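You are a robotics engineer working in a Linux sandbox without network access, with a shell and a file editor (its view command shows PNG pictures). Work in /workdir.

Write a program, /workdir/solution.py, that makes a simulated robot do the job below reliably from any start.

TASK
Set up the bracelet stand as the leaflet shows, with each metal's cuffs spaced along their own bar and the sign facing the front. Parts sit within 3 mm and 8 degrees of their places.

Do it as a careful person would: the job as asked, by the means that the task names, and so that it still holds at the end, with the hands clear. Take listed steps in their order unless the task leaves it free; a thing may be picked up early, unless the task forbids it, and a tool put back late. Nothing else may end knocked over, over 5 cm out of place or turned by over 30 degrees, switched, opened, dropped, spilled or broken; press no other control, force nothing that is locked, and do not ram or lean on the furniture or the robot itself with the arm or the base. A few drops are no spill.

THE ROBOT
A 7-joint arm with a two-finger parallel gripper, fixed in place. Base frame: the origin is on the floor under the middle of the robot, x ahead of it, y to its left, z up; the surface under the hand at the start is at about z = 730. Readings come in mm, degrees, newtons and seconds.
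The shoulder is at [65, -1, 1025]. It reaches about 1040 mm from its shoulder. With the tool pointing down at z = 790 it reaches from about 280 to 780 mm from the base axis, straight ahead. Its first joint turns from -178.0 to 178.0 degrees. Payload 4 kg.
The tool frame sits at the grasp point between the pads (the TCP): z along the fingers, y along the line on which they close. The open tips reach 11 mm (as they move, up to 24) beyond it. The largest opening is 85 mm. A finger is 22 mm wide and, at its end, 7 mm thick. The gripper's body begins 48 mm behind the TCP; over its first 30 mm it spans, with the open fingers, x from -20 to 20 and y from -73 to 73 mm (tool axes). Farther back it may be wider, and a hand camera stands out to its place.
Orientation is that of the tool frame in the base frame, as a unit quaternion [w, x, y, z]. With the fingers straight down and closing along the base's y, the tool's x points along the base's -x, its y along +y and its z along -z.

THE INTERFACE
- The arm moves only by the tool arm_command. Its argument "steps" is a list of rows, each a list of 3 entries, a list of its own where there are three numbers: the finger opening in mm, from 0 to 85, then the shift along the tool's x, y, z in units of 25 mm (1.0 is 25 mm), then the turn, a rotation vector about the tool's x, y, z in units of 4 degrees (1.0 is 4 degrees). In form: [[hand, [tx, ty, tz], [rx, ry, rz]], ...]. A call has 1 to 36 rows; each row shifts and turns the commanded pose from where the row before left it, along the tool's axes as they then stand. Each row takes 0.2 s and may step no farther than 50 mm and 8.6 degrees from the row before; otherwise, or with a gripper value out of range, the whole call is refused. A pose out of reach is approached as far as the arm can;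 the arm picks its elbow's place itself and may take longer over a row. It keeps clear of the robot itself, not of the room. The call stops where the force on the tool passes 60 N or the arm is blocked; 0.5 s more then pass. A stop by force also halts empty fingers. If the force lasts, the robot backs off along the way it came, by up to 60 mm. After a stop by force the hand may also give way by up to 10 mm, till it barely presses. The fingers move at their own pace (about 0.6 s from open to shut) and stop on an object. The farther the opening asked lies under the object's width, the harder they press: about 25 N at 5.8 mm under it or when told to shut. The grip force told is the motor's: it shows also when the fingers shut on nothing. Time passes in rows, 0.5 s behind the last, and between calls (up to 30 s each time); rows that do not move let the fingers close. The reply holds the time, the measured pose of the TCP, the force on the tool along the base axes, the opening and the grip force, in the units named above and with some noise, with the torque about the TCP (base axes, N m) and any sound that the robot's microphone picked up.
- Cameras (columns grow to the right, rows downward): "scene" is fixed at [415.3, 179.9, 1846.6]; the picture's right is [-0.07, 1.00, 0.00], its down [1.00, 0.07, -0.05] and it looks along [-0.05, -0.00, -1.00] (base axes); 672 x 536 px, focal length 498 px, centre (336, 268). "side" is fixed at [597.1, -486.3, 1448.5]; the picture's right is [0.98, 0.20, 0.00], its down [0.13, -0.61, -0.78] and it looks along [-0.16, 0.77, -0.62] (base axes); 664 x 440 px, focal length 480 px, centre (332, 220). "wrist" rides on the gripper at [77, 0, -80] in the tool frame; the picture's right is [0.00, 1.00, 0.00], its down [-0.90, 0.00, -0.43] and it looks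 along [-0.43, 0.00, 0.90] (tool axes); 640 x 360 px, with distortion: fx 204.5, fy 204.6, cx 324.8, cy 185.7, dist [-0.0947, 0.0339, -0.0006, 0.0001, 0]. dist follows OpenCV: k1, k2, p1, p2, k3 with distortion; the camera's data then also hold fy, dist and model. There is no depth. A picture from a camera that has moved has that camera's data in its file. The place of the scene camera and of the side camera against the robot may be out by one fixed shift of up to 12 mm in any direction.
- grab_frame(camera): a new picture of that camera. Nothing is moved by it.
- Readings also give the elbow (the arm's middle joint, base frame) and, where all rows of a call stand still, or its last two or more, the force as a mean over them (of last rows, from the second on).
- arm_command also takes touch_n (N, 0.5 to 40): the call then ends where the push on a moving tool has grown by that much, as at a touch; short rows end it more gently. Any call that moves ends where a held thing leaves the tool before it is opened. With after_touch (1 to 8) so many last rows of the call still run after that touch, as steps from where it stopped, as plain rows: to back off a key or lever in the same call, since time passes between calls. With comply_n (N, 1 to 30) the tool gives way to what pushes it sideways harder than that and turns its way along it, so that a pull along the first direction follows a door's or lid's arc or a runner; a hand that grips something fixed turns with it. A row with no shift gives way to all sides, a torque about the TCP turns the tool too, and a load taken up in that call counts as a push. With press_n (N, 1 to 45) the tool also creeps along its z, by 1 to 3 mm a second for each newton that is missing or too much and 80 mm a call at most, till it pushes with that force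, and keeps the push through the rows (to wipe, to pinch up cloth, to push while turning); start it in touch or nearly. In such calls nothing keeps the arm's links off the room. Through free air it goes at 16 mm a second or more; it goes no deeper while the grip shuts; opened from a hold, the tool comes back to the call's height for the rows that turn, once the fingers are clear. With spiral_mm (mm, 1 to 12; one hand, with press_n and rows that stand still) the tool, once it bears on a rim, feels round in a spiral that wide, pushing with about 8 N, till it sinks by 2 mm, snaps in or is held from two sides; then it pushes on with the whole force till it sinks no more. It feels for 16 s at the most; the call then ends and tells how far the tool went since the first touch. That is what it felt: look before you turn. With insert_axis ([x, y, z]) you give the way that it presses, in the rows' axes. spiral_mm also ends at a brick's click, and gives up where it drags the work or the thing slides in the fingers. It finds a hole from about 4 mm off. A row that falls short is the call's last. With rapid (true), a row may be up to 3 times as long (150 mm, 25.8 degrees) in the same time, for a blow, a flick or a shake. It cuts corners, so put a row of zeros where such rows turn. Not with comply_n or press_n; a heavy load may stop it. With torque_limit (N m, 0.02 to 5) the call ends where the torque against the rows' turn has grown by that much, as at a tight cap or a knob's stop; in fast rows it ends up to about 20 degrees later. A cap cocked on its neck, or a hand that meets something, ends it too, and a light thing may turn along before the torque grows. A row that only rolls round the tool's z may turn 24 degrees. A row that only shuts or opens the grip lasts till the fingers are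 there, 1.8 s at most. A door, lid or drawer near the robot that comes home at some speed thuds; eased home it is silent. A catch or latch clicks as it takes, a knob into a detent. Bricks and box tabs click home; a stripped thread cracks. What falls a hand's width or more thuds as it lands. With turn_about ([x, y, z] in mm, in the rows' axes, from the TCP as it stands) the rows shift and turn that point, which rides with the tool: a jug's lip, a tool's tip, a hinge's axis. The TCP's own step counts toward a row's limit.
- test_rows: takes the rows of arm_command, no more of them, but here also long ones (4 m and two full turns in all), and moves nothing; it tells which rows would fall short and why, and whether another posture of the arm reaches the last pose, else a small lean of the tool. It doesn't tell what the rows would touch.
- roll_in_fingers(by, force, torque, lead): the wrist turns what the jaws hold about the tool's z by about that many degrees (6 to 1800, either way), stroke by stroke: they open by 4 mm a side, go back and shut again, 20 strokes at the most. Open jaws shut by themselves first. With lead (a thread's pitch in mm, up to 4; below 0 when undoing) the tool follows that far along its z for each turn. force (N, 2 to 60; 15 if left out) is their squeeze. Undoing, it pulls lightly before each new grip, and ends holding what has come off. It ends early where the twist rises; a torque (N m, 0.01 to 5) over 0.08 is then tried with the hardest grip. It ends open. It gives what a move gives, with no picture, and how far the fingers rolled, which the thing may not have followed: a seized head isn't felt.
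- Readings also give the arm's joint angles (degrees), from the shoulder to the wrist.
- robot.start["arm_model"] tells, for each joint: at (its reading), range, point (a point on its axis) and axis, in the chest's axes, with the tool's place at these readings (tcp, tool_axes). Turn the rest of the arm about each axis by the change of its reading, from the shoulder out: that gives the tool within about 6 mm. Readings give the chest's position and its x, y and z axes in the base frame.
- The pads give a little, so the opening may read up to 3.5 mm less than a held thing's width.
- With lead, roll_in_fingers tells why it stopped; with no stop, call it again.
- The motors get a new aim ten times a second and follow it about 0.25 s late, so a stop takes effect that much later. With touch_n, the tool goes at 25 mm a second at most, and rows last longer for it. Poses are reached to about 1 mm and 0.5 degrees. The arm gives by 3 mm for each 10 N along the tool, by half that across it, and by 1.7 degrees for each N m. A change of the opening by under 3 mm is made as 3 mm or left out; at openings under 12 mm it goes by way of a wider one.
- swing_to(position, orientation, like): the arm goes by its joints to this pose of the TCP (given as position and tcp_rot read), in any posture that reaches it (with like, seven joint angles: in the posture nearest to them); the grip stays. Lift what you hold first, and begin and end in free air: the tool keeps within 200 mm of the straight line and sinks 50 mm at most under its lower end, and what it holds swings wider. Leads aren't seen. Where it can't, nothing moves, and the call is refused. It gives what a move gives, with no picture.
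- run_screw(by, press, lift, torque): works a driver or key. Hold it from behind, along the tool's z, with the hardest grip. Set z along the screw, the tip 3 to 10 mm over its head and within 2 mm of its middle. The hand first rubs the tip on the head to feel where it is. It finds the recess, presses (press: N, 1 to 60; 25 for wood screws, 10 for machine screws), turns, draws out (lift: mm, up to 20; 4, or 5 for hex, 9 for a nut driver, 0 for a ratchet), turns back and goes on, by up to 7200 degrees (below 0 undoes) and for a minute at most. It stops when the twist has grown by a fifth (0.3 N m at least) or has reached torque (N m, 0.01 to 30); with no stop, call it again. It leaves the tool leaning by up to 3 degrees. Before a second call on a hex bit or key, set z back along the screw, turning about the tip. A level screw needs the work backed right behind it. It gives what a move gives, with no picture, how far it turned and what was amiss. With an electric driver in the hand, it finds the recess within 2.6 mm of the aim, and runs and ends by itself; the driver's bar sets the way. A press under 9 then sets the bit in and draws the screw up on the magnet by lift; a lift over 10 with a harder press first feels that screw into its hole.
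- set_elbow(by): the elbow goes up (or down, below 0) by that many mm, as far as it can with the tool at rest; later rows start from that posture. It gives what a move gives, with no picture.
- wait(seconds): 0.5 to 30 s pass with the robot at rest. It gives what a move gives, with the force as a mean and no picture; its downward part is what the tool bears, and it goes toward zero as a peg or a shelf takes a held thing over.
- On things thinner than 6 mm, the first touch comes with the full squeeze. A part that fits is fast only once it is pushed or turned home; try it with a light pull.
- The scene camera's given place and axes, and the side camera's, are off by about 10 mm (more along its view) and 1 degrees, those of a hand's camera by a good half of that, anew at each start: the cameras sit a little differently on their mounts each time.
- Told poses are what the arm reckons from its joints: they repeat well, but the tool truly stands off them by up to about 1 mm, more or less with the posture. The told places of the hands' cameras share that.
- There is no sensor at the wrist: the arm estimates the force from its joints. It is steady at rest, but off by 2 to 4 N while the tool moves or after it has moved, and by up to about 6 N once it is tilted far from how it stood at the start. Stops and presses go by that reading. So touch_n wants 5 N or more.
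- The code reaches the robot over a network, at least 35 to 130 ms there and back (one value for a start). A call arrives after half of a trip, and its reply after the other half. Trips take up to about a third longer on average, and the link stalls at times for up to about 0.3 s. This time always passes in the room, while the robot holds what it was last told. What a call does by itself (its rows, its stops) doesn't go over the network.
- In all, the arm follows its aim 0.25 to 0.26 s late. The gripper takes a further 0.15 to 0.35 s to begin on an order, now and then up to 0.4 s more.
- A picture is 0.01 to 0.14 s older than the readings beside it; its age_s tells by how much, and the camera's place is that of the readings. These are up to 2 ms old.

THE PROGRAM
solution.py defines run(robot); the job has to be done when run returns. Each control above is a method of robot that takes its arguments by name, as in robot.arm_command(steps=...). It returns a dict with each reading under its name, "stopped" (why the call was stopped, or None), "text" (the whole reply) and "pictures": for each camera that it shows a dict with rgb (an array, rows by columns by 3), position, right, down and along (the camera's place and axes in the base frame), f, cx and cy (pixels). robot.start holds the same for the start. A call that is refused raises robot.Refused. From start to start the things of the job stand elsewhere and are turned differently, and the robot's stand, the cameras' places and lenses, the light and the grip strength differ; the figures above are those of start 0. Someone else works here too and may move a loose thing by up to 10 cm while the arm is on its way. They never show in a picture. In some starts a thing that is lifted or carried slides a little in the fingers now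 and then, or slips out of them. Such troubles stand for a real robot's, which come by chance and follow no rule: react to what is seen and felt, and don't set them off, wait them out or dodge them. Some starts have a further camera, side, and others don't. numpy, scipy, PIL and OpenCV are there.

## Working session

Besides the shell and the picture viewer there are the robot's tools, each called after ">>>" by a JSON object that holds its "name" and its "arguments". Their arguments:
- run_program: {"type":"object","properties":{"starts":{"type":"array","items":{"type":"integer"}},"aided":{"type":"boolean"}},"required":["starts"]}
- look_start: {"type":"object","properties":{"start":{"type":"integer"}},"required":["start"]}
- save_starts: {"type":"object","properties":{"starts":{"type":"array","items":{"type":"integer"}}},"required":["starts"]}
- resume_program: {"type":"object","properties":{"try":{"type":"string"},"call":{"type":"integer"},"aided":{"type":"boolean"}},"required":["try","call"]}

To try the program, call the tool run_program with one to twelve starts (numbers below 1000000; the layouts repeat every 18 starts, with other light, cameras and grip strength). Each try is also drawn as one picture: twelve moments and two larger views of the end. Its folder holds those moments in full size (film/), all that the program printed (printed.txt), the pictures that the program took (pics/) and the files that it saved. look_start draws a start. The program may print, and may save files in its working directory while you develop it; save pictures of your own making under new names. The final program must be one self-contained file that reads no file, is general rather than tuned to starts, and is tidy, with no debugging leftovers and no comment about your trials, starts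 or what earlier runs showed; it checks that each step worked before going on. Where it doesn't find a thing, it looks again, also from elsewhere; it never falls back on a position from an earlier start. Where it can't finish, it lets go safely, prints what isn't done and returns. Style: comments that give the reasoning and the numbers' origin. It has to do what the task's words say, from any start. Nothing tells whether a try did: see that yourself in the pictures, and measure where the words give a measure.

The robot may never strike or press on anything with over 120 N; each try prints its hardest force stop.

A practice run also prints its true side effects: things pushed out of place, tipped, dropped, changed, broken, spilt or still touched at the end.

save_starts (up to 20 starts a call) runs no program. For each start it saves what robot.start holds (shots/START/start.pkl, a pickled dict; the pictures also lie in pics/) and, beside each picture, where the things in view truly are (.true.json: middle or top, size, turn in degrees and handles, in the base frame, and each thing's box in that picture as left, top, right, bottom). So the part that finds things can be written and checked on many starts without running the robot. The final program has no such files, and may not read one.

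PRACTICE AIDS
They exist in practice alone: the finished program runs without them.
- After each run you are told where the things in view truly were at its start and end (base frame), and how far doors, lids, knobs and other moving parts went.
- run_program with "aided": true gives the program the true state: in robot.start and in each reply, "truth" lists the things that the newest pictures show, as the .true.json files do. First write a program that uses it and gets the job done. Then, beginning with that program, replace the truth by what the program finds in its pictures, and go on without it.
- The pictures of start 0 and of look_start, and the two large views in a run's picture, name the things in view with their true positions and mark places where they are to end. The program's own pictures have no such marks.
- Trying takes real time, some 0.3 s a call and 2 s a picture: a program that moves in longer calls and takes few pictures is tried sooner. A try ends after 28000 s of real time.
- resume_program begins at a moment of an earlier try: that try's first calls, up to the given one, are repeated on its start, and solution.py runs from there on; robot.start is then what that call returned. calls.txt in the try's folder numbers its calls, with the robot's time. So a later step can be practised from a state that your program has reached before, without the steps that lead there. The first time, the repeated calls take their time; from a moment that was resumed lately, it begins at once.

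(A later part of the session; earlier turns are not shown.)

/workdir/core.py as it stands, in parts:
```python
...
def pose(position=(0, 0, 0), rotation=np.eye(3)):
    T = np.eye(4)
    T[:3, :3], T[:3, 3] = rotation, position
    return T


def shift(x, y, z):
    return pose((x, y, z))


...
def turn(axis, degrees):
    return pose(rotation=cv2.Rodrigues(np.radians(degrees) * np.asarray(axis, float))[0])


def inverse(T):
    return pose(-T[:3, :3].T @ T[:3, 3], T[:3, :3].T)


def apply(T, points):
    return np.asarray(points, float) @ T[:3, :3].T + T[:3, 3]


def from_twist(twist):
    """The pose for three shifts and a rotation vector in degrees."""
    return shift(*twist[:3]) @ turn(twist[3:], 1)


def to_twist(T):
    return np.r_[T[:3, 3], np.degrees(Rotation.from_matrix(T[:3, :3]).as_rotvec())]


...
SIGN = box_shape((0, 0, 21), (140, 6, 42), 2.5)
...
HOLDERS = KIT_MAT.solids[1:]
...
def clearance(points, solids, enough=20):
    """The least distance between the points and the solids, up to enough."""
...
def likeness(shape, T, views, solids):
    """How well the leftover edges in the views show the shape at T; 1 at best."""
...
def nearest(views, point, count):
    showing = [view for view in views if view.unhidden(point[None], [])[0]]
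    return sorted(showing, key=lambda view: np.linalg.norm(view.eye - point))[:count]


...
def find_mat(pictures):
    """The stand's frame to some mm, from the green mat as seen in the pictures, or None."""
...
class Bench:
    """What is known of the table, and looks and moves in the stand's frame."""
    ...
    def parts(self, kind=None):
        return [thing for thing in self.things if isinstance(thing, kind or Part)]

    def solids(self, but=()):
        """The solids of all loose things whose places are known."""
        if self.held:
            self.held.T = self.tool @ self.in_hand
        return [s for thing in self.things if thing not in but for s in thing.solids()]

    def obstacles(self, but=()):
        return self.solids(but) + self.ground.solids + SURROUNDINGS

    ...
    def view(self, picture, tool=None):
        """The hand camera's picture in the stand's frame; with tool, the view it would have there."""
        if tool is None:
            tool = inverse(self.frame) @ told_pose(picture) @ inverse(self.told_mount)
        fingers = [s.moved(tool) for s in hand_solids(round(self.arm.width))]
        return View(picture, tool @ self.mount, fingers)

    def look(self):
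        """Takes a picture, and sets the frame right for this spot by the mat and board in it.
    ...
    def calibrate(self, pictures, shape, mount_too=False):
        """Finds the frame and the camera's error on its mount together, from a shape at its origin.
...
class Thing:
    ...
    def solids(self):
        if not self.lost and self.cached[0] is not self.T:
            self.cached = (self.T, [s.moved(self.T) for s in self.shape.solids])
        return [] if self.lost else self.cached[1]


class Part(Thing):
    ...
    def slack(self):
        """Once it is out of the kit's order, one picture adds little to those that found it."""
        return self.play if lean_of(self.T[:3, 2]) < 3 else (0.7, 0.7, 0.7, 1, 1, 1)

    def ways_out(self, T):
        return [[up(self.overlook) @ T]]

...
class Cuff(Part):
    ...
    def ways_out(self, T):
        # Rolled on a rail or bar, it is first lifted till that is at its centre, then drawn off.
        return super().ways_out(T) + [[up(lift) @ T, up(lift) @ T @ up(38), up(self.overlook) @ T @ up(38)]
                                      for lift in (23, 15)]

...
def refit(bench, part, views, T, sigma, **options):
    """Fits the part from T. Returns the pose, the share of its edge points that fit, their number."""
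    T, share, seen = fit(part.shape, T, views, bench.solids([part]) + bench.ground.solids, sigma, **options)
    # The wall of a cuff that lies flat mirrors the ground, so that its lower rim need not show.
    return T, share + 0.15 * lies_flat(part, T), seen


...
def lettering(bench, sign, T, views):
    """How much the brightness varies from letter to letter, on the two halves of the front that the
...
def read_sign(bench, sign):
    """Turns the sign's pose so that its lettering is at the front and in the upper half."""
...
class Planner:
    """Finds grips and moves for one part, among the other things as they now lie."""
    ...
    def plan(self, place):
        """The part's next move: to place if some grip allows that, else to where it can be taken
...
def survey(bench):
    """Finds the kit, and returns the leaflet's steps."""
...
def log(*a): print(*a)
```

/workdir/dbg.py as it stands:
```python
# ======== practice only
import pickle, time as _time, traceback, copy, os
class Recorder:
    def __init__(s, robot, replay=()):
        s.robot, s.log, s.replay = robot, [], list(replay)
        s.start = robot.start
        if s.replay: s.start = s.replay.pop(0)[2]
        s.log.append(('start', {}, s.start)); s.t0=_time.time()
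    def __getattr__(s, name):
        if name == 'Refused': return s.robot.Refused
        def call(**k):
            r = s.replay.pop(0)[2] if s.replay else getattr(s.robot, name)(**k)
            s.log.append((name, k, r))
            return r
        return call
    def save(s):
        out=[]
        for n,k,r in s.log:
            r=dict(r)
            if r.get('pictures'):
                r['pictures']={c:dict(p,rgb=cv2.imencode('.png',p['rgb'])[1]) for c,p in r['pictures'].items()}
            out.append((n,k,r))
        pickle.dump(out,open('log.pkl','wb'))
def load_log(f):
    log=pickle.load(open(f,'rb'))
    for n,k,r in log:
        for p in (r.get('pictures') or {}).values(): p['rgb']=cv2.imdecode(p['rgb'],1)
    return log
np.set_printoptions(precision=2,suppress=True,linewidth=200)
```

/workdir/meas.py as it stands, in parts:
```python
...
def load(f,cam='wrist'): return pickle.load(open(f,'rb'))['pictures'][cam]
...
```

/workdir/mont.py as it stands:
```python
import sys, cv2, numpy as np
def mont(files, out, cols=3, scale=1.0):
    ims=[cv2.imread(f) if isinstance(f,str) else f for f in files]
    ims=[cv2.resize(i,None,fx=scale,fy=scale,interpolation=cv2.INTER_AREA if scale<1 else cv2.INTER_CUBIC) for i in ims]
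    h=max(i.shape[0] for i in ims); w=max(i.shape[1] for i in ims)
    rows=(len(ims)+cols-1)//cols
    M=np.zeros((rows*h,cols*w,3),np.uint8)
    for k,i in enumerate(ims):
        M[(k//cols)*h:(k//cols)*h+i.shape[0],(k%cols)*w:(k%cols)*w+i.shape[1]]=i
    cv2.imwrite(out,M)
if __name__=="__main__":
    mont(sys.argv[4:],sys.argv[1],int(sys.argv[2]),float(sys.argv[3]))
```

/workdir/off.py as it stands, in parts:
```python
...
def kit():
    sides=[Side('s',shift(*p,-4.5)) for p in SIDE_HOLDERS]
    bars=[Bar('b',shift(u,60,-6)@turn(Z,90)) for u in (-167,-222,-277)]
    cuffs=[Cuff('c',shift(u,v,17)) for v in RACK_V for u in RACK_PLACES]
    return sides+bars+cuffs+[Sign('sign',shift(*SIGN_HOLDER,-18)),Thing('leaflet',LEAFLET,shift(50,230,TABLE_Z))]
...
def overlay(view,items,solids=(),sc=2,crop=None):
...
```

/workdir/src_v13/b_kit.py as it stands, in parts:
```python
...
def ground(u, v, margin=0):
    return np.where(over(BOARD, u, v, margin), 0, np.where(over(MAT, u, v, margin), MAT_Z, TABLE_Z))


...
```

View /workdir/v_a.png

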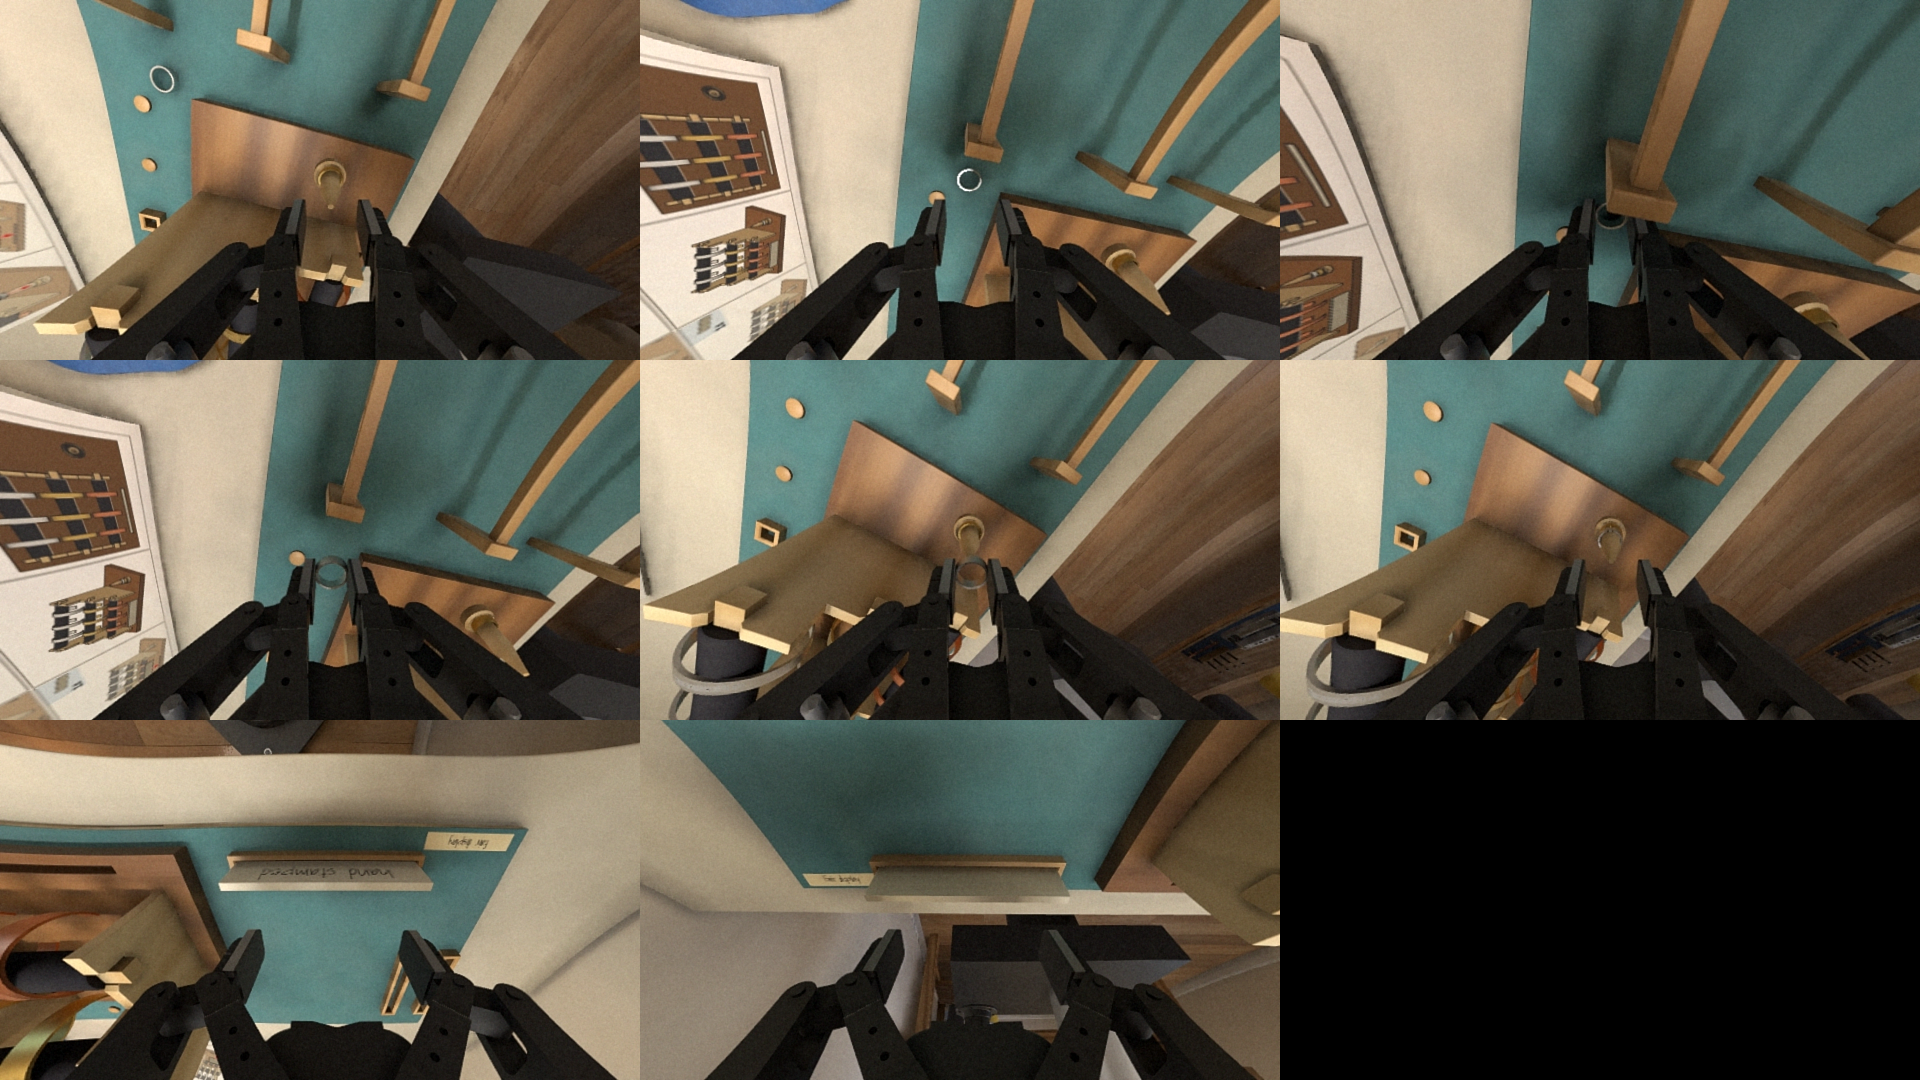

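```bash
cd /workdir && cat runs/061_start187/pics/669_wrist.json | head -c 700; echo; ls runs/061_start187/pics/*wrist.png | head -14 | tr '\n' ' '; cat > t109.py <<'E'
from off import *
import json,os
def pic(run,k,cam='wrist'):
    p=json.load(open(f'runs/{run}/pics/{k:03d}_{cam}.json')); p['rgb']=cv2.imread(f'runs/{run}/pics/{k:03d}_{cam}.png')[...,::-1].copy(); return p
def numbers(run): return sorted(int(os.path.basename(f).split('_')[0]) for f in glob.glob(f'runs/{run}/pics/*_wrist.png'))
_s=[]
def from_pics(run):
    if not _s: _s.append(load_log('runs/046_start154/log.pkl')[0][2])
    class R: start=dict(_s[0])
    b=Bench(R); ks=numbers(run); b.things=kit()
    pics=[pic(run,k) for k in ks[1:9]]
    b.frame=b.surveyed_frame=find_mat(pics[:1]); share=b.calibrate(pics,b.ground,True)
    def at(k):
        class Rb:
            def grab_frame(camera): return {'pictures':{'wrist':pic(run,k)}}
        b.robot=Rb; return b.look()
    return b,[b.view(p) for p in pics],at,share
if __name__=='__main__':
    run='061_start187'; b,views,at,share=from_pics(run); print(share,to_twist(b.frame),to_twist(b.mount_error))
    s=b.parts(Sign)[0]; s.T,share,_=refit(b,s,nearest(views,s.T[:3,3],4),s.T,s.play); print(to_twist(s.T),share)
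    b.things=[s,b.things[-1]]; vs=[at(669),at(671)]
    T,share,_=refit(b,s,vs,s.T,s.slack()); print(to_twist(T),share)
    print([lettering(b,s,side,vs) for side in (T,T@turn(Z,180))])
    cv2.imwrite('v_a.png',np.hstack([overlay(v,[(SIGN,T)],sc=3,crop=(apply(T,SIGN.middle),130)) for v in vs]))
E
python3 t109.py
```

```text
{"position": [381.8, -281.4, 942.6], "right": [-1.0, -0.0024, 0.0026], "down": [-0.001, 0.9054, 0.4246], "along": [-0.0034, 0.4246, -0.9054], "f": 204.5, "cx": 324.8, "cy": 185.7, "fy": 204.6, "dist": [-0.0947, 0.0339, -0.0006, 0.0001, 0], "model": "radial", "age_s": 0.112}
runs/061_start187/pics/000_wrist.png runs/061_start187/pics/004_wrist.png runs/061_start187/pics/007_wrist.png runs/061_start187/pics/009_wrist.png runs/061_start187/pics/012_wrist.png runs/061_start187/pics/014_wrist.png runs/061_start187/pics/018_wrist.png runs/061_start187/pics/020_wrist.png runs/061_start187/pics/024_wrist.png runs/061_start187/pics/027_wrist.png runs/061_start187/pics/029_wrist.png runs/061_start187/pics/033_wrist.png runs/061_start187/pics/036_wrist.png runs/061_start187/pics/039_wrist.png 0.9600830641439778 [420.83 -42.83 756.67  -0.01   0.   -90.05] [-2.82  8.53 -9.5  -0.59 -0.21 -0.43]
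[-237.46 -101.61  -18.3    -0.21    0.06   -0.78] 0.5429292929292929Traceback (most recent call last):
  File "/workdir/t109.py", line 21, in <module>
    b.things=[s,b.things[-1]]; vs=[at(669),at(671)]
                                           ~~^^^^^
  File "/workdir/t109.py", line 16, in at
    b.robot=Rb; return b.look()
                       ~~~~~~^^
  File "/workdir/core.py", line 948, in look
    picture = self.picture()
  File "/workdir/core.py", line 931, in picture
    picture = self.robot.grab_frame(camera=camera)["pictures"][camera]
              ~~~~~~~~~~~~~~~~~~~~~^^^^^^^^^^^^^^^
  File "/workdir/t109.py", line 15, in grab_frame
    def grab_frame(camera): return {'pictures':{'wrist':pic(run,k)}}
                                                        ~~~^^^^^^^
  File "/workdir/t109.py", line 4, in pic
    p=json.load(open(f'runs/{run}/pics/{k:03d}_{cam}.json')); p['rgb']=cv2.imread(f'runs/{run}/pics/{k:03d}_{cam}.png')[...,::-1].copy(); return p
                ~~~~^^^^^^^^^^^^^^^^^^^^^^^^^^^^^^^^^^^^^^^
FileNotFoundError: [Errno 2] No such file or directory: 'runs/061_start187/pics/671_wrist.json'
```

```bash
cd /workdir && ls runs/061_start187/pics | tail -8; cat t97.py; grep -n "def told_pose" -A8 src/c_vision.py; sed -n 25,40p runs/061_start187/calls.txt
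```

```text
711_wrist.json
711_wrist.png
717_wrist.json
717_wrist.png
724_wrist.json
724_wrist.png
726_wrist.json
726_wrist.png
import sys,glob,re
from mont import mont
run,a,z=sys.argv[1],int(sys.argv[2]),int(sys.argv[3])
fs=sorted(glob.glob(f'runs/{run}/pics/*_wrist.png'),key=lambda f:int(re.findall(r'(\d+)_wrist',f)[0]))[1:]
g=[l.split() for l in open(f'runs/{run}/calls.txt') if 'grab_frame' in l]
sel=[(f,l) for f,l in zip(fs,g) if a<=int(l[0])<=z]
print([(l[0],l[1]) for f,l in sel])
import subprocess
subprocess.run(['python3','mont.py','v_a.png',sys.argv[4] if len(sys.argv)>4 else '3',sys.argv[5] if len(sys.argv)>5 else '0.8']+[f for f,l in sel])
3:def told_pose(picture):
4-    axes = np.column_stack([picture["right"], picture["down"], picture["along"]])
5-    return pose(picture["position"], Rotation.from_matrix(axes).as_matrix())
6-
7-
8-def sample(image, pixels):
9-    """The image at pixels, an array (..., 2) of any shape."""
10-    flat = np.clip(pixels.reshape(-1, 2), -9, 9999).astype(np.float32)
11-    grid = np.resize(flat, (len(flat) // 1024 + 1, 1024, 2))
25 51.6 s set_elbow
26 51.7 s grab_frame
27 55.4 s arm_command
28 55.5 s grab_frame
29 61.8 s arm_command
30 61.9 s grab_frame
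31 68.2 s arm_command
32 68.3 s grab_frame
33 73.4 s arm_command
34 73.6 s grab_frame
35 81.9 s arm_command
36 82.7 s arm_command
37 82.8 s grab_frame
38 99.6 s arm_command
39 99.8 s grab_frame
40 100.7 s arm_command
```

```bash
cd /workdir && sed -i 's/at(669),at(671)/at(724),at(726)/' t109.py && cat >> t109.py <<'E'
    m=pose(SIGN.middle); U=T@m@turn(Y,180)@inverse(m)
    print('upside down',[lettering(b,s,side,vs) for side in (U,U@turn(Z,180))])
    for d in (-3,-2,-1,1,2,3): print(d,lettering(b,s,T@shift(0,d,0),vs),lettering(b,s,T@shift(0,0,d),vs))
E
python3 t109.py | grep -v "^\[.*lettering"
```

```text
0.9600830641439778 [420.83 -42.83 756.67  -0.01   0.   -90.05] [-2.82  8.53 -9.5  -0.59 -0.21 -0.43]
[-237.46 -101.61  -18.3    -0.21    0.06   -0.78] 0.5429292929292929
[-237.14 -101.82  -17.81    0.22    0.12    0.18] 0.900709219858156
  lettering 0.43 [0.008500000461935997, 0.04780000075697899]
  lettering 0.63 [0.00930000003427267, 0.006399999838322401]
[[np.float32(0.008484364), np.float32(0.047795057)], [np.float32(0.009346008), np.float32(0.0063996315)]]
  lettering 0.41 [0.04699999839067459, 0.008500000461935997]
  lettering 0.6 [0.006500000134110451, 0.009600000455975533]
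upside down [[np.float32(0.046966553), np.float32(0.008532047)], [np.float32(0.006493807), np.float32(0.0096132755)]]
  lettering 0.42 [0.009999999776482582, 0.031599998474121094]
  lettering 0.34 [0.0032999999821186066, 0.04859999939799309]
-3 [np.float32(0.00999403), np.float32(0.031571865)] [np.float32(0.003296852), np.float32(0.048573256)]
  lettering 0.42 [0.010400000028312206, 0.04450000077486038]
  lettering 0.37 [0.005900000222027302, 0.051500000059604645]
-2 [np.float32(0.010406733), np.float32(0.04449582)] [np.float32(0.005907297), np.float32(0.051547766)]
  lettering 0.43 [0.00930000003427267, 0.05090000107884407]
  lettering 0.4 [0.007400000002235174, 0.05090000107884407]
-1 [np.float32(0.00927496), np.float32(0.050949335)] [np.float32(0.0074186325), np.float32(0.050883055)]
  lettering 0.44 [0.008700000122189522, 0.04010000079870224]
  lettering 0.43 [0.008500000461935997, 0.04390000179409981]
1 [np.float32(0.008746624), np.float32(0.04008937)] [np.float32(0.008488417), np.float32(0.043928623)]
  lettering 0.44 [0.010499999858438969, 0.02850000001490116]
  lettering 0.44 [0.008700000122189522, 0.039799999445676804]
2 [np.float32(0.010464668), np.float32(0.02852869)] [np.float32(0.008731127), np.float32(0.039821148)]
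  lettering 0.45 [0.017000000923871994, 0.017500000074505806]
  lettering 0.44 [0.008999999612569809, 0.03539999946951866]
3 [np.float32(0.017035961), np.float32(0.017540455)] [np.float32(0.009004831), np.float32(0.035442114)]
```

View /workdir/v_a.png

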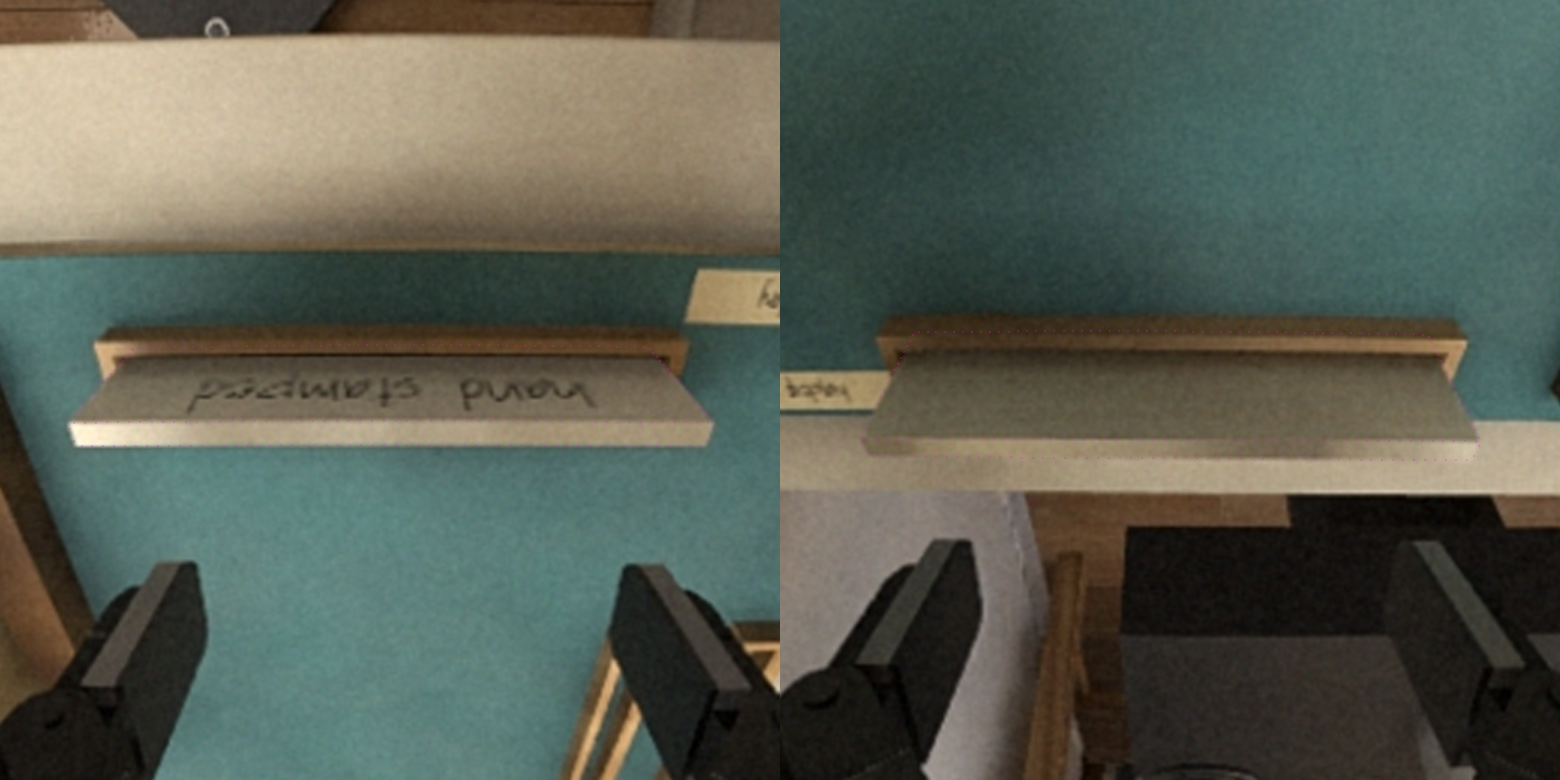

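```bash
cd /workdir && cat > t110.py <<'E'
from t109 import *
import core
run='061_start187'
st=dict(load_log('runs/046_start154/log.pkl')[0][2]); st['pictures']={c:pic(run,0,c) for c in ('wrist','scene','side')}
mount=None
class R0: start=load_log('runs/046_start154/log.pkl')[0][2]
b=Bench(R0); ks=iter(numbers(run)[1:])
class Rb:
    start=st
    def grab_frame(camera):
        k=next(ks); print('pic',k); return {'pictures':{'wrist':pic(run,k)}}
b.robot=Rb; b.visit=lambda v:True; b.arm.face=lambda a:True
steps=survey(b)
s=b.parts(Sign)[0]; print(to_twist(s.T),to_twist(b.ground.board),[(t.name,t.T[:3,3].round().tolist()) for t in b.things[-4:]])
for st_ in steps[:-1]:
    for p,T in zip(st_.parts,st_.places): p.T=T
ks=iter([724,726]); read_sign(b,s); print(to_twist(s.T))
pickle.dump((b.frame,[t.T for t in b.things]),open('v/s187.pkl','wb'))
P=Planner(b,s); w=P.ways_out(s.T); print(len(w)); m=P.plan(steps[-1].places[0]); print(m and (m.room,to_twist(m.place)))
E
python3 t110.py | cut -c1-200
```

```text
pic 4
pic 7
pic 9
pic 12
pic 14
pic 18
pic 20
pic 24
survey 0.96 [420.83 -42.83 756.67  -0.01   0.   -90.05] [-2.82  8.54 -9.5  -0.59 -0.21 -0.43]Traceback (most recent call last):
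  File "/workdir/t110.py", line 13, in <module>
    steps=survey(b)
  File "/workdir/core.py", line 2432, in survey
    find_leaflet(bench, leaflet, views)
    ~~~~~~~~~~~~^^^^^^^^^^^^^^^^^^^^^^^
  File "/workdir/core.py", line 1468, in find_leaflet
    view.explain(bench.ground, bench.solids([leaflet]))
    ~~~~~~~~~~~~^^^^^^^^^^^^^^^^^^^^^^^^^^^^^^^^^^^^^^^
  File "/workdir/core.py", line 556, in explain
    rays = cv2.undistortPoints(grid.reshape(-1, 1, 2), lens, c.get("dist"))[:, 0]
           ~~~~~~~~~~~~~~~~~~~^^^^^^^^^^^^^^^^^^^^^^^^^^^^^^^^^^^^^^^^^^^^^
cv2.error: OpenCV(4.12.0) :-1: error: (-5:Bad argument) in function 'undistortPoints'
> Overload resolution failed:
>  - distCoeffs is not a numpy array, neither a scalar
>  - Expected Ptr<cv::UMat> for argument 'distCoeffs'
```

```bash
cd /workdir && grep -n '"dist"' src/*.py; sed -i "s/\[...,::-1\].copy(); return p/[...,::-1].copy(); return {k:np.array(v) if isinstance(v,list) else v for k,v in p.items()}/" t109.py && python3 t110.py | cut -c1-200 | tail -n +9
```

```text
src/c_vision.py:33:        k1, k2, p1, p2, k3 = c.get("dist", np.zeros(5))
src/c_vision.py:96:        rays = cv2.undistortPoints(grid.reshape(-1, 1, 2), lens, c.get("dist"))[:, 0]
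survey 0.96 [420.83 -42.83 756.67  -0.01   0.   -90.05] [-2.82  8.54 -9.5  -0.59 -0.21 -0.43]
  kit sign [-237.45 -101.5   -18.33   -0.14    0.02   -0.91] 0.55
pic 27
pic 29
pic 33
pic 36
pic 39
  board [(-0.4, -0.4, -0.0, 0.95), (-0.4, -0.4, -0.0, 0.95), (-0.4, -21.0, -0.0, 0.51), (-0.5, 20.2, 0.2, 0.55), (-30.7, -0.5, -0.0, 0.46)] 1895
  stock 0.96 [-0.14 -0.36 -0.22 -0.1   0.03  0.04] [0. 0. 0. 0. 0. 0.]
  still at sign [(-238.0, -101.0, 4.0, 0.71), (-237.0, -117.0, 18.0, 0.12)]
pic 42
pic 45
pic 49
  confirm sign [-237.2  -101.2    24.68 -172.04    0.05    0.48] 0.92 0.7 3 -5.0
  search post (0,) [(-135.0, 222.0, 10.0, 0.38), (206.0, 127.0, 9.0, 0.11), (433.0, 64.0, 9.0, 0.09), (403.0, 70.0, 36.0, 0.03)]
pic 52
pic 57
pic 64
  confirm post [-134.57  221.77  -14.      0.      0.     96.43] 0.79 0.43 3 0.0
  search ring (0,) [(204.0, 127.0, -14.0, 0.6), (433.0, 67.0, -9.0, 0.49), (-338.0, 145.0, -24.0, 0.15), (-129.0, 219.0, -22.0, 0.12)]
pic 67
pic 72
pic 78
  confirm ring [203.09 127.12 -13.8   -0.     0.     3.64] 0.73 0.53 3 -0.0
  search ring (0,) [(433.0, 67.0, -9.0, 0.49), (-338.0, 145.0, -24.0, 0.15), (-129.0, 219.0, -22.0, 0.12), (188.0, 88.0, -19.0, 0.11)]
pic 83
pic 89
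pic 93
  confirm ring [433.04  67.21 -13.8    0.     0.    -4.59] 0.65 0.52 3 -0.0
metals [[0.5, 0.43], [0.46, 0.43], [0.44, 0.41], [0.22, 0.64], [0.22, 0.61], [0.21, 0.6], [0.07, 0.11], [0.07, 0.12], [0.06, 0.1], [-0.32, 0.09], [-0.04, 0.53]]
[-237.2  -101.2    24.68 -172.04    0.05    0.48] [0. 0. 0. 0. 0. 0.] [('leaflet', [49.0, 290.0, -26.0]), ('post', [-135.0, 222.0, -14.0]), ('silver ring', [203.0, 127.0, -14.0]), ('brass ring', [433.
pic 724
pic 726
  lettering 0.7 [0.006599999964237213, 0.009700000286102295]
  lettering 0.3 [0.03420000150799751, 0.03359999880194664]
[-237.28  -95.91  -17.6     8.14    0.03    0.1 ]
1
(np.float64(4.350416325337063), array([   0. , -103.7,  -12. ,    0. ,    0. ,    0. ]))
```

```bash
cd /workdir && sed -n 14,215p src/c_vision.py; sed -n 72,96p src/b_kit.py
```

```text
class View:
    """A picture with its camera's pose, and the fingers that stood in front of it."""

    def __init__(self, picture, camera, fingers=()):
        self.picture, self.camera, self.fingers = picture, camera, fingers
        self.image = cv2.GaussianBlur(picture["rgb"].astype(np.float32), (0, 0), 0.7)

    @property
    def eye(self):
        return self.camera[:3, 3]

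    def project(self, points):
        """Pixels of the points, and whether they lie in the picture."""
        c = self.picture
        local = (points - self.eye) @ self.camera[:3, :3]
        depth = np.maximum(local[..., 2], 1e-3)
        x, y = local[..., 0] / depth, local[..., 1] / depth
        k1, k2, p1, p2, k3 = c.get("dist", np.zeros(5))
        r = x * x + y * y
        scale = 1 + r * (k1 + r * (k2 + r * k3))
        column = c["cx"] + c["f"] * (x * scale + 2 * p1 * x * y + p2 * (r + 2 * x * x))
        row = c["cy"] + c.get("fy", c["f"]) * (y * scale + 2 * p2 * x * y + p1 * (r + 2 * y * y))
        rows, columns = self.image.shape[:2]
        inside = (depth > 15) & (r < 3) & (column > 4) & (column < columns - 5)
        return np.stack([column, row], -1), inside & (row > 4) & (row < rows - 5)

    def unhidden(self, points, solids, grow=-0.5):
        """Which points are in plain sight. Solids shrink a little so as not to hide their own edges."""
        free = self.project(points)[1]
        rays = unit(points - self.eye)
        for group, by in ((self.fingers, grow + 1.5), (solids, grow)):
            for solid in group:
                middle = solid.T[:3, 3] - self.eye
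                aside = middle @ middle - np.maximum(rays @ middle, 0) ** 2
                test = free & (aside < (solid.radius + 2 * max(by, 0)) ** 2)
                if test.any():
                    free[test] = ~solid.hides(points[test], self.eye, by)
        return free

    def outline(self, shape, T):
        return moved_edges(T, shape.outline(apply(inverse(T), self.eye)))

    def across(self, rows):
        """Pixels of edge rows, and the directions along and across the edges in the picture."""
        pixels = self.project(rows[:, :3])[0]
        along = unit(self.project(rows[:, :3] + 0.2 * rows[:, 3:6])[0] - pixels)
        return pixels, along, along[:, ::-1] * (1, -1)

    def match(self, rows, reach):
        """Seeks the colour step within reach pixels across each edge point.

        Returns whether one was found, how many pixels off it lies, and by how many pixels the
        point moves towards it for a mm along u, v and z.
        """
        pixels, along, normal = self.across(rows)
        steps = np.arange(-reach - 1, reach + 1.01, 0.25)
        line = pixels[:, None] + steps[:, None] * normal[:, None]
        profile = sum(sample(self.image, line + k * along[:, None]) for k in (-1, 0, 1)) / 3
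        slope, steps = profile[:, 4:] - profile[:, :-4], steps[2:-2]
        strength = np.linalg.norm(slope, axis=2) * (rows[:, 13:] * slope[..., 0] >= 0)
        inner = strength[:, 2:-2]
        peaks = inner * (inner >= strength[:, 1:-3]) * (inner >= strength[:, 3:-1])
        best = (peaks * np.exp(-0.5 * (steps[2:-2] / reach) ** 2)).argmax(axis=1)
        each = np.arange(len(rows))
        a, b, c = (strength[each, best + k] for k in (0, 2, 4))
        offset = steps[best + 2] + 0.5 * np.clip(0.5 * (a - c) / np.minimum(a - 2 * b + c, -1e-6), -1, 1)
        gain = np.stack([((self.project(rows[:, :3] + 0.1 * axis)[0] - pixels) * normal).sum(axis=1)
                         for axis in (X, Y, Z)], axis=1) / 0.1
        return peaks[each, best] > 5, offset, gain   # grain alone makes steps of up to about 4

    def explain(self, ground, solids, plain=()):
        """Works out the edges that are left on the table when all that is known is blanked out:
        the solids as a whole, and of plain things, which others may lie on, only the outlines.

        Each pixel of field holds the edge's direction as cos and sin of twice its angle, scaled
        down where the edge is faint, and whether the pixel counts.
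        """
        c, (height, width) = self.picture, self.image.shape[:2]
        lens = np.array([[c["f"], 0, c["cx"]], [0, c.get("fy", c["f"]), c["cy"]], [0, 0, 1]])
        grid = np.dstack(np.meshgrid(np.arange(0.5, width, 2), np.arange(0.5, height, 2)))
        rays = cv2.undistortPoints(grid.reshape(-1, 1, 2), lens, c.get("dist"))[:, 0]
        rays = np.c_[rays, np.ones(len(rays))] @ self.camera[:3, :3].T
        ends = self.eye + rays * (self.eye[2] - TABLE_Z) / np.maximum(-rays[:, 2:], 0.05)
        rim = over(TABLE, ends[:, 0], ends[:, 1], 5) & ~over(TABLE, ends[:, 0], ends[:, 1], -3)
        counts = self.unhidden(ends, solids, 1.5) & ~rim
        counts = cv2.resize(counts.reshape(grid.shape[:2]).astype(np.uint8), (width, height),
                            interpolation=cv2.INTER_NEAREST)
        counts = cv2.erode(counts, np.ones((3, 3)))
        r, g, b = np.moveaxis(self.image + 4, 2, 0)
        cloth = cv2.morphologyEx(np.uint8((b > 1.15 * g) & (b > 1.4 * r)), cv2.MORPH_CLOSE, np.ones((9, 9)))
        counts[cv2.dilate(cv2.erode(cloth, np.ones((3, 3))), np.ones((9, 9))) > 0] = 0
        for rows, half in [(ground.edges, 5)] + [(self.outline(t.shape, t.T), 2.5) for t in plain]:
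            rows = rows[self.project(rows[:, :3])[1]]
            lines = [self.project(rows[:, :3] + by * rows[:, 3:6])[0] for by in (-half, half)]
            cv2.polylines(counts, list(np.stack(lines, 1).round().astype(np.int32)), False, 0, 3)
        fine, coarse = ([cv2.Sobel(image, cv2.CV_32F, *order, scale=1 / 8) for order in ((1, 0), (0, 1))]
                        for image in (self.image, cv2.GaussianBlur(self.image, (0, 0), 2.5)))
        energy, soft = (np.square(slopes).sum(axis=(0, 3)) for slopes in (fine, coarse))
        sharp = np.clip(1.6 * (1 - np.sqrt(soft / (energy + 1e-3))), 0, 1)   # shadows have soft edges
        dx, dy = fine
        field = np.dstack([(dx * dx - dy * dy).sum(axis=2), 2 * (dx * dy).sum(axis=2)])
        field *= (sharp / (energy + 40))[..., None]
        self.field = np.dstack([field * counts[..., None], counts])

    def agreement(self, rows):
        """For each edge point, how well it agrees with the field and whether it counts."""
        pixels, _, normal = self.across(rows)
        doubled = np.c_[normal[:, 0] ** 2 - normal[:, 1] ** 2, 2 * normal[:, 0] * normal[:, 1]]
        field = sample(self.field, pixels)
        return np.c_[(field[:, :2] * doubled).sum(axis=1), field[:, 2]]

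    def evidence(self, points, field):
        """Which points the field shows, and for those the six numbers that, multiplied with
        products(d, d), give the agreement of an edge that runs along d through the point."""
        pixels, shown = self.project(points)
        field = sample(field, pixels[shown])
        shown[shown] = field[:, 2] > 0.3
        field = field[field[:, 2] > 0.3]
        ray = unit(points[shown] - self.eye)
        x = unit(np.cross(self.camera[:3, 1], ray))
        y = np.cross(ray, x)
        form = field[:, :1] * (products(y, y) - products(x, x)) - 2 * field[:, 1:2] * products(x, y)
        return shown, form


def products(a, b):
    """The six entries of the symmetric product of vectors, scaled so that dot products hold."""
    i, j = [0, 1, 2, 0, 0, 1], [0, 1, 2, 1, 2, 2]
    return (a[:, i] * b[:, j] + a[:, j] * b[:, i]) / np.sqrt([4, 4, 4, 2, 2, 2])


def twist_gain(points, gain, T):
    """Pixels per mm and per degree, for shifts along and turns about the axes of T."""
    lever = np.cross(points - T[:3, 3], gain)
    return np.c_[gain @ T[:3, :3], np.radians(lever @ T[:3, :3])]


def robust_step(gains, offsets, sigma, so_far, reach):
    """The step that best explains the offsets; sigma is how far each unknown may be from zero.

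    Stray matches are weighted down. Errors along one edge are much alike, so a point counts as if
    it were good to one pixel only.
    """
    prior = 1 / np.square(sigma)
    step = np.zeros(len(prior))
    for scale in np.geomspace(reach, max(0.4, reach / 5), 6):
        weighted = gains.T / (1 + ((offsets - gains @ step) / scale) ** 2)
        step = np.linalg.solve(weighted @ gains + np.diag(prior), weighted @ offsets - prior * so_far)
    return step


def fit(shape, T, views, solids, sigma, axes=np.eye(4), reaches=None):
    """Moves the shape from T onto the edges in the views.

    sigma tells how far it may be off along and about axes (given in the shape's frame). Returns the
    pose, the share of its visible edge points that lie on edges, and their number.
    """
    start = T @ axes
    if reaches is None:                              # pixels: close up, a mm makes about two
        reaches = [reach for reach in (6, 4, 2.5, 1.5) if reach <= 4 * max(sigma[:3])]
    for reach in (*reaches, None):
        in_the_way = solids + [s.moved(T) for s in shape.solids]
        gains, offsets, seen = [np.zeros((0, 6))], [np.zeros(0)], 0
        for view in views:
            rows = view.outline(shape, T)
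            rows = rows[view.unhidden(rows[:, :3], in_the_way)]
            if len(rows):
                found, offset, gain = view.match(rows, reach or 2.5)
                gains.append(twist_gain(rows[found, :3], gain[found], T @ axes))
                offsets.append(offset[found])
                seen += len(rows)
        gains, offsets = np.vstack(gains), np.concatenate(offsets)
        if reach:
            step = robust_step(gains, offsets, sigma, to_twist(inverse(start) @ T @ axes), reach)
            T = T @ axes @ from_twist(step) @ inverse(axes)
    return T, np.sum(np.abs(offsets) < 1) / max(seen, 1), seen


def likeness(shape, T, views, solids):
    """How well the leftover edges in the views show the shape at T; 1 at best."""
    in_the_way = solids + [s.moved(T) for s in shape.solids]
    sums = np.array([0.0, 50])                       # keeps scraps of an outline from winning
    for view in views:
        rows = view.outline(shape, T)
        rows = rows[view.unhidden(rows[:, :3], in_the_way)]
        if len(rows):
            sums += view.agreement(rows).sum(axis=0)
    return sums[0] / sums[1]


def nearest(views, point, count):
    showing = [view for view in views if view.unhidden(point[None], [])[0]]
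    return sorted(showing, key=lambda view: np.linalg.norm(view.eye - point))[:count]


def orientations(axis, leans, step, spins, stances):
    """Turns that point the axis all round, step degrees apart, at each of the leans.

    A thing that lies about flat may have any of the spins; a steeper one rests in one of its stances.
    """
    walls = [link(a, b, 1.2, RING_HEIGHT).moved(turn(Y, 90)) for a, b in zip(corners, corners[1:])]
    return Shape([edges], walls, (np.eye(4), turn(X, 180)))


def board_shape():
    edges = [flat_edges(*BOARD, 1, 5), flat_edges((0, SIGN_V, 0), SIGN_SLOT_SIZE, -1, 3),
             flat_edges((*HOLE, 0), HOLE_SIZE, -1, 2)]
    edges += [flat_edges((s * SLOT_U, 0, 0), SLOT_SIZE, -1, 3) for s in (-1, 1)]
    return Shape(edges, [box(BOARD[0] + MAT_Z / 2 * Z, (*BOARD[1], -MAT_Z))])


def mat_shape():
    """The mat, with the racks and holders that are fixed on it."""
    edges, solids = [flat_edges(*MAT, -1, 10)], [box(MAT[0] - 4.5 * Z, (*MAT[1], 9))]
    for v in RACK_V:
        solids += [box((u, v, 15), (8, 20, 66)) for u in RACK_U]
        solids.append(box((335, v, RAIL_TOP - 4), (170, 8, 8)))
        edges += [flat_edges((u, v, 48), (8, 20), 1, 3) for u in RACK_U]
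        edges.append(flat_edges((335, v, RAIL_TOP), (170, 8), 1, 5))
    solids += [box((*place, -13), (21, 133, 10)) for place in SIDE_HOLDERS]
    solids += [box((*SIGN_HOLDER, -13), (153, 18, 10)), box((35, 152, -12), (26, 26, 12))]
    solids += [cylinder((u, 152, -16), 7.4, 4) for u in (110, 175)]
    solids.append(box((-350, -119.5, MAT_Z - 0.5), (70, 15, 1)))     # the mat's label
    edges.append(flat_edges((35, 152, -6), (25.6, 25.6), 1, 3))
    return Shape(edges, solids)
```

```bash
cd /workdir && cat > t111.py <<'E'
from t109 import *
run='061_start187'; b,views,at,share=from_pics(run)
s=b.parts(Sign)[0]; vs=[at(k) for k in (42,45,49)]
F=from_twist(np.array([-237.2,-101.2,24.68,-172.04,0.05,0.48]))
G=refit(b,s,vs,s.T,(1,1,1,8,8,8),axes=pose(SIGN.middle),reaches=(3,2,1.5))[0]
others=b.solids([s])+HOLDERS
for T in (F,G): print(to_twist(T),refit(b,s,vs,T,None,reaches=())[1:],likeness(SIGN,T,vs,others),clearance(apply(T,SIGN.edges[:,:3]),b.obstacles([s])))
cv2.imwrite('v_a.png',np.vstack([np.hstack([overlay(v,[(SIGN,T)],others,sc=3,crop=(apply(G,SIGN.middle),105)) for v in vs]) for T in (F,G)]))
E
python3 t111.py
```

```text
Traceback (most recent call last):
  File "/workdir/t111.py", line 7, in <module>
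    for T in (F,G): print(to_twist(T),refit(b,s,vs,T,None,reaches=())[1:],likeness(SIGN,T,vs,others),clearance(apply(T,SIGN.edges[:,:3]),b.obstacles([s])))
                                                                          ~~~~~~~~^^^^^^^^^^^^^^^^^^
  File "/workdir/core.py", line 662, in likeness
    sums += view.agreement(rows).sum(axis=0)
            ~~~~~~~~~~~~~~^^^^^^
  File "/workdir/core.py", line 584, in agreement
    field = sample(self.field, pixels)
                   ^^^^^^^^^^
AttributeError: 'View' object has no attribute 'field'
```

View /workdir/v_a.png

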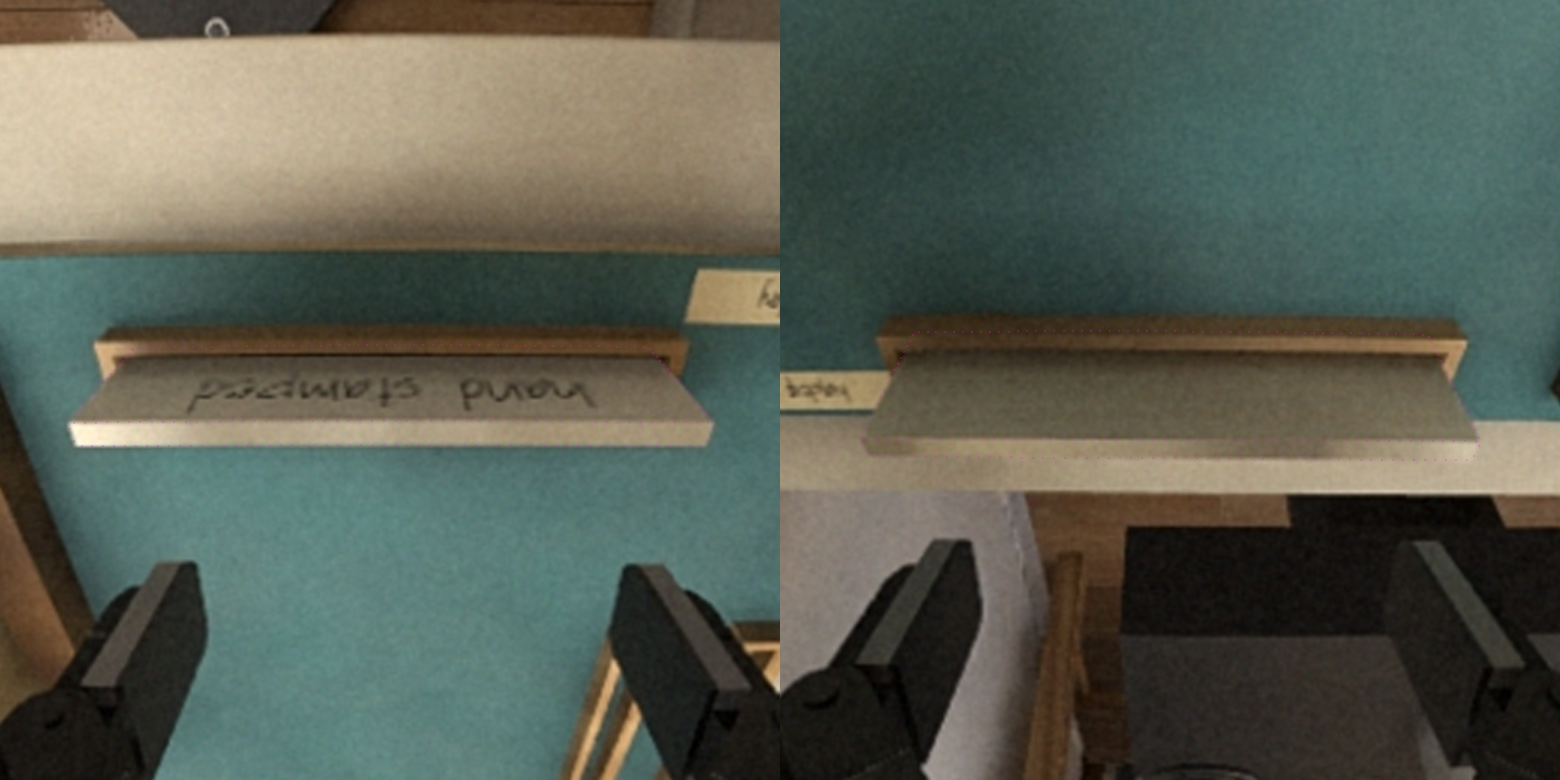

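```bash
cd /workdir && sed -i 's/^for T in (F,G): print/for v in vs: v.explain(b.ground,others)\nfor T in (F,G): print/' t111.py && python3 t111.py
```

```text
[-237.2  -101.2    24.68 -172.04    0.05    0.48] (np.float64(0.9166666666666666), 360) 0.7002775076147469 -4.960895852834071
[-237.33 -100.98  -17.16    0.35    0.26   -0.05] (np.float64(0.9430051813471503), 386) 0.7043413170742234 -4.924137511228906
```

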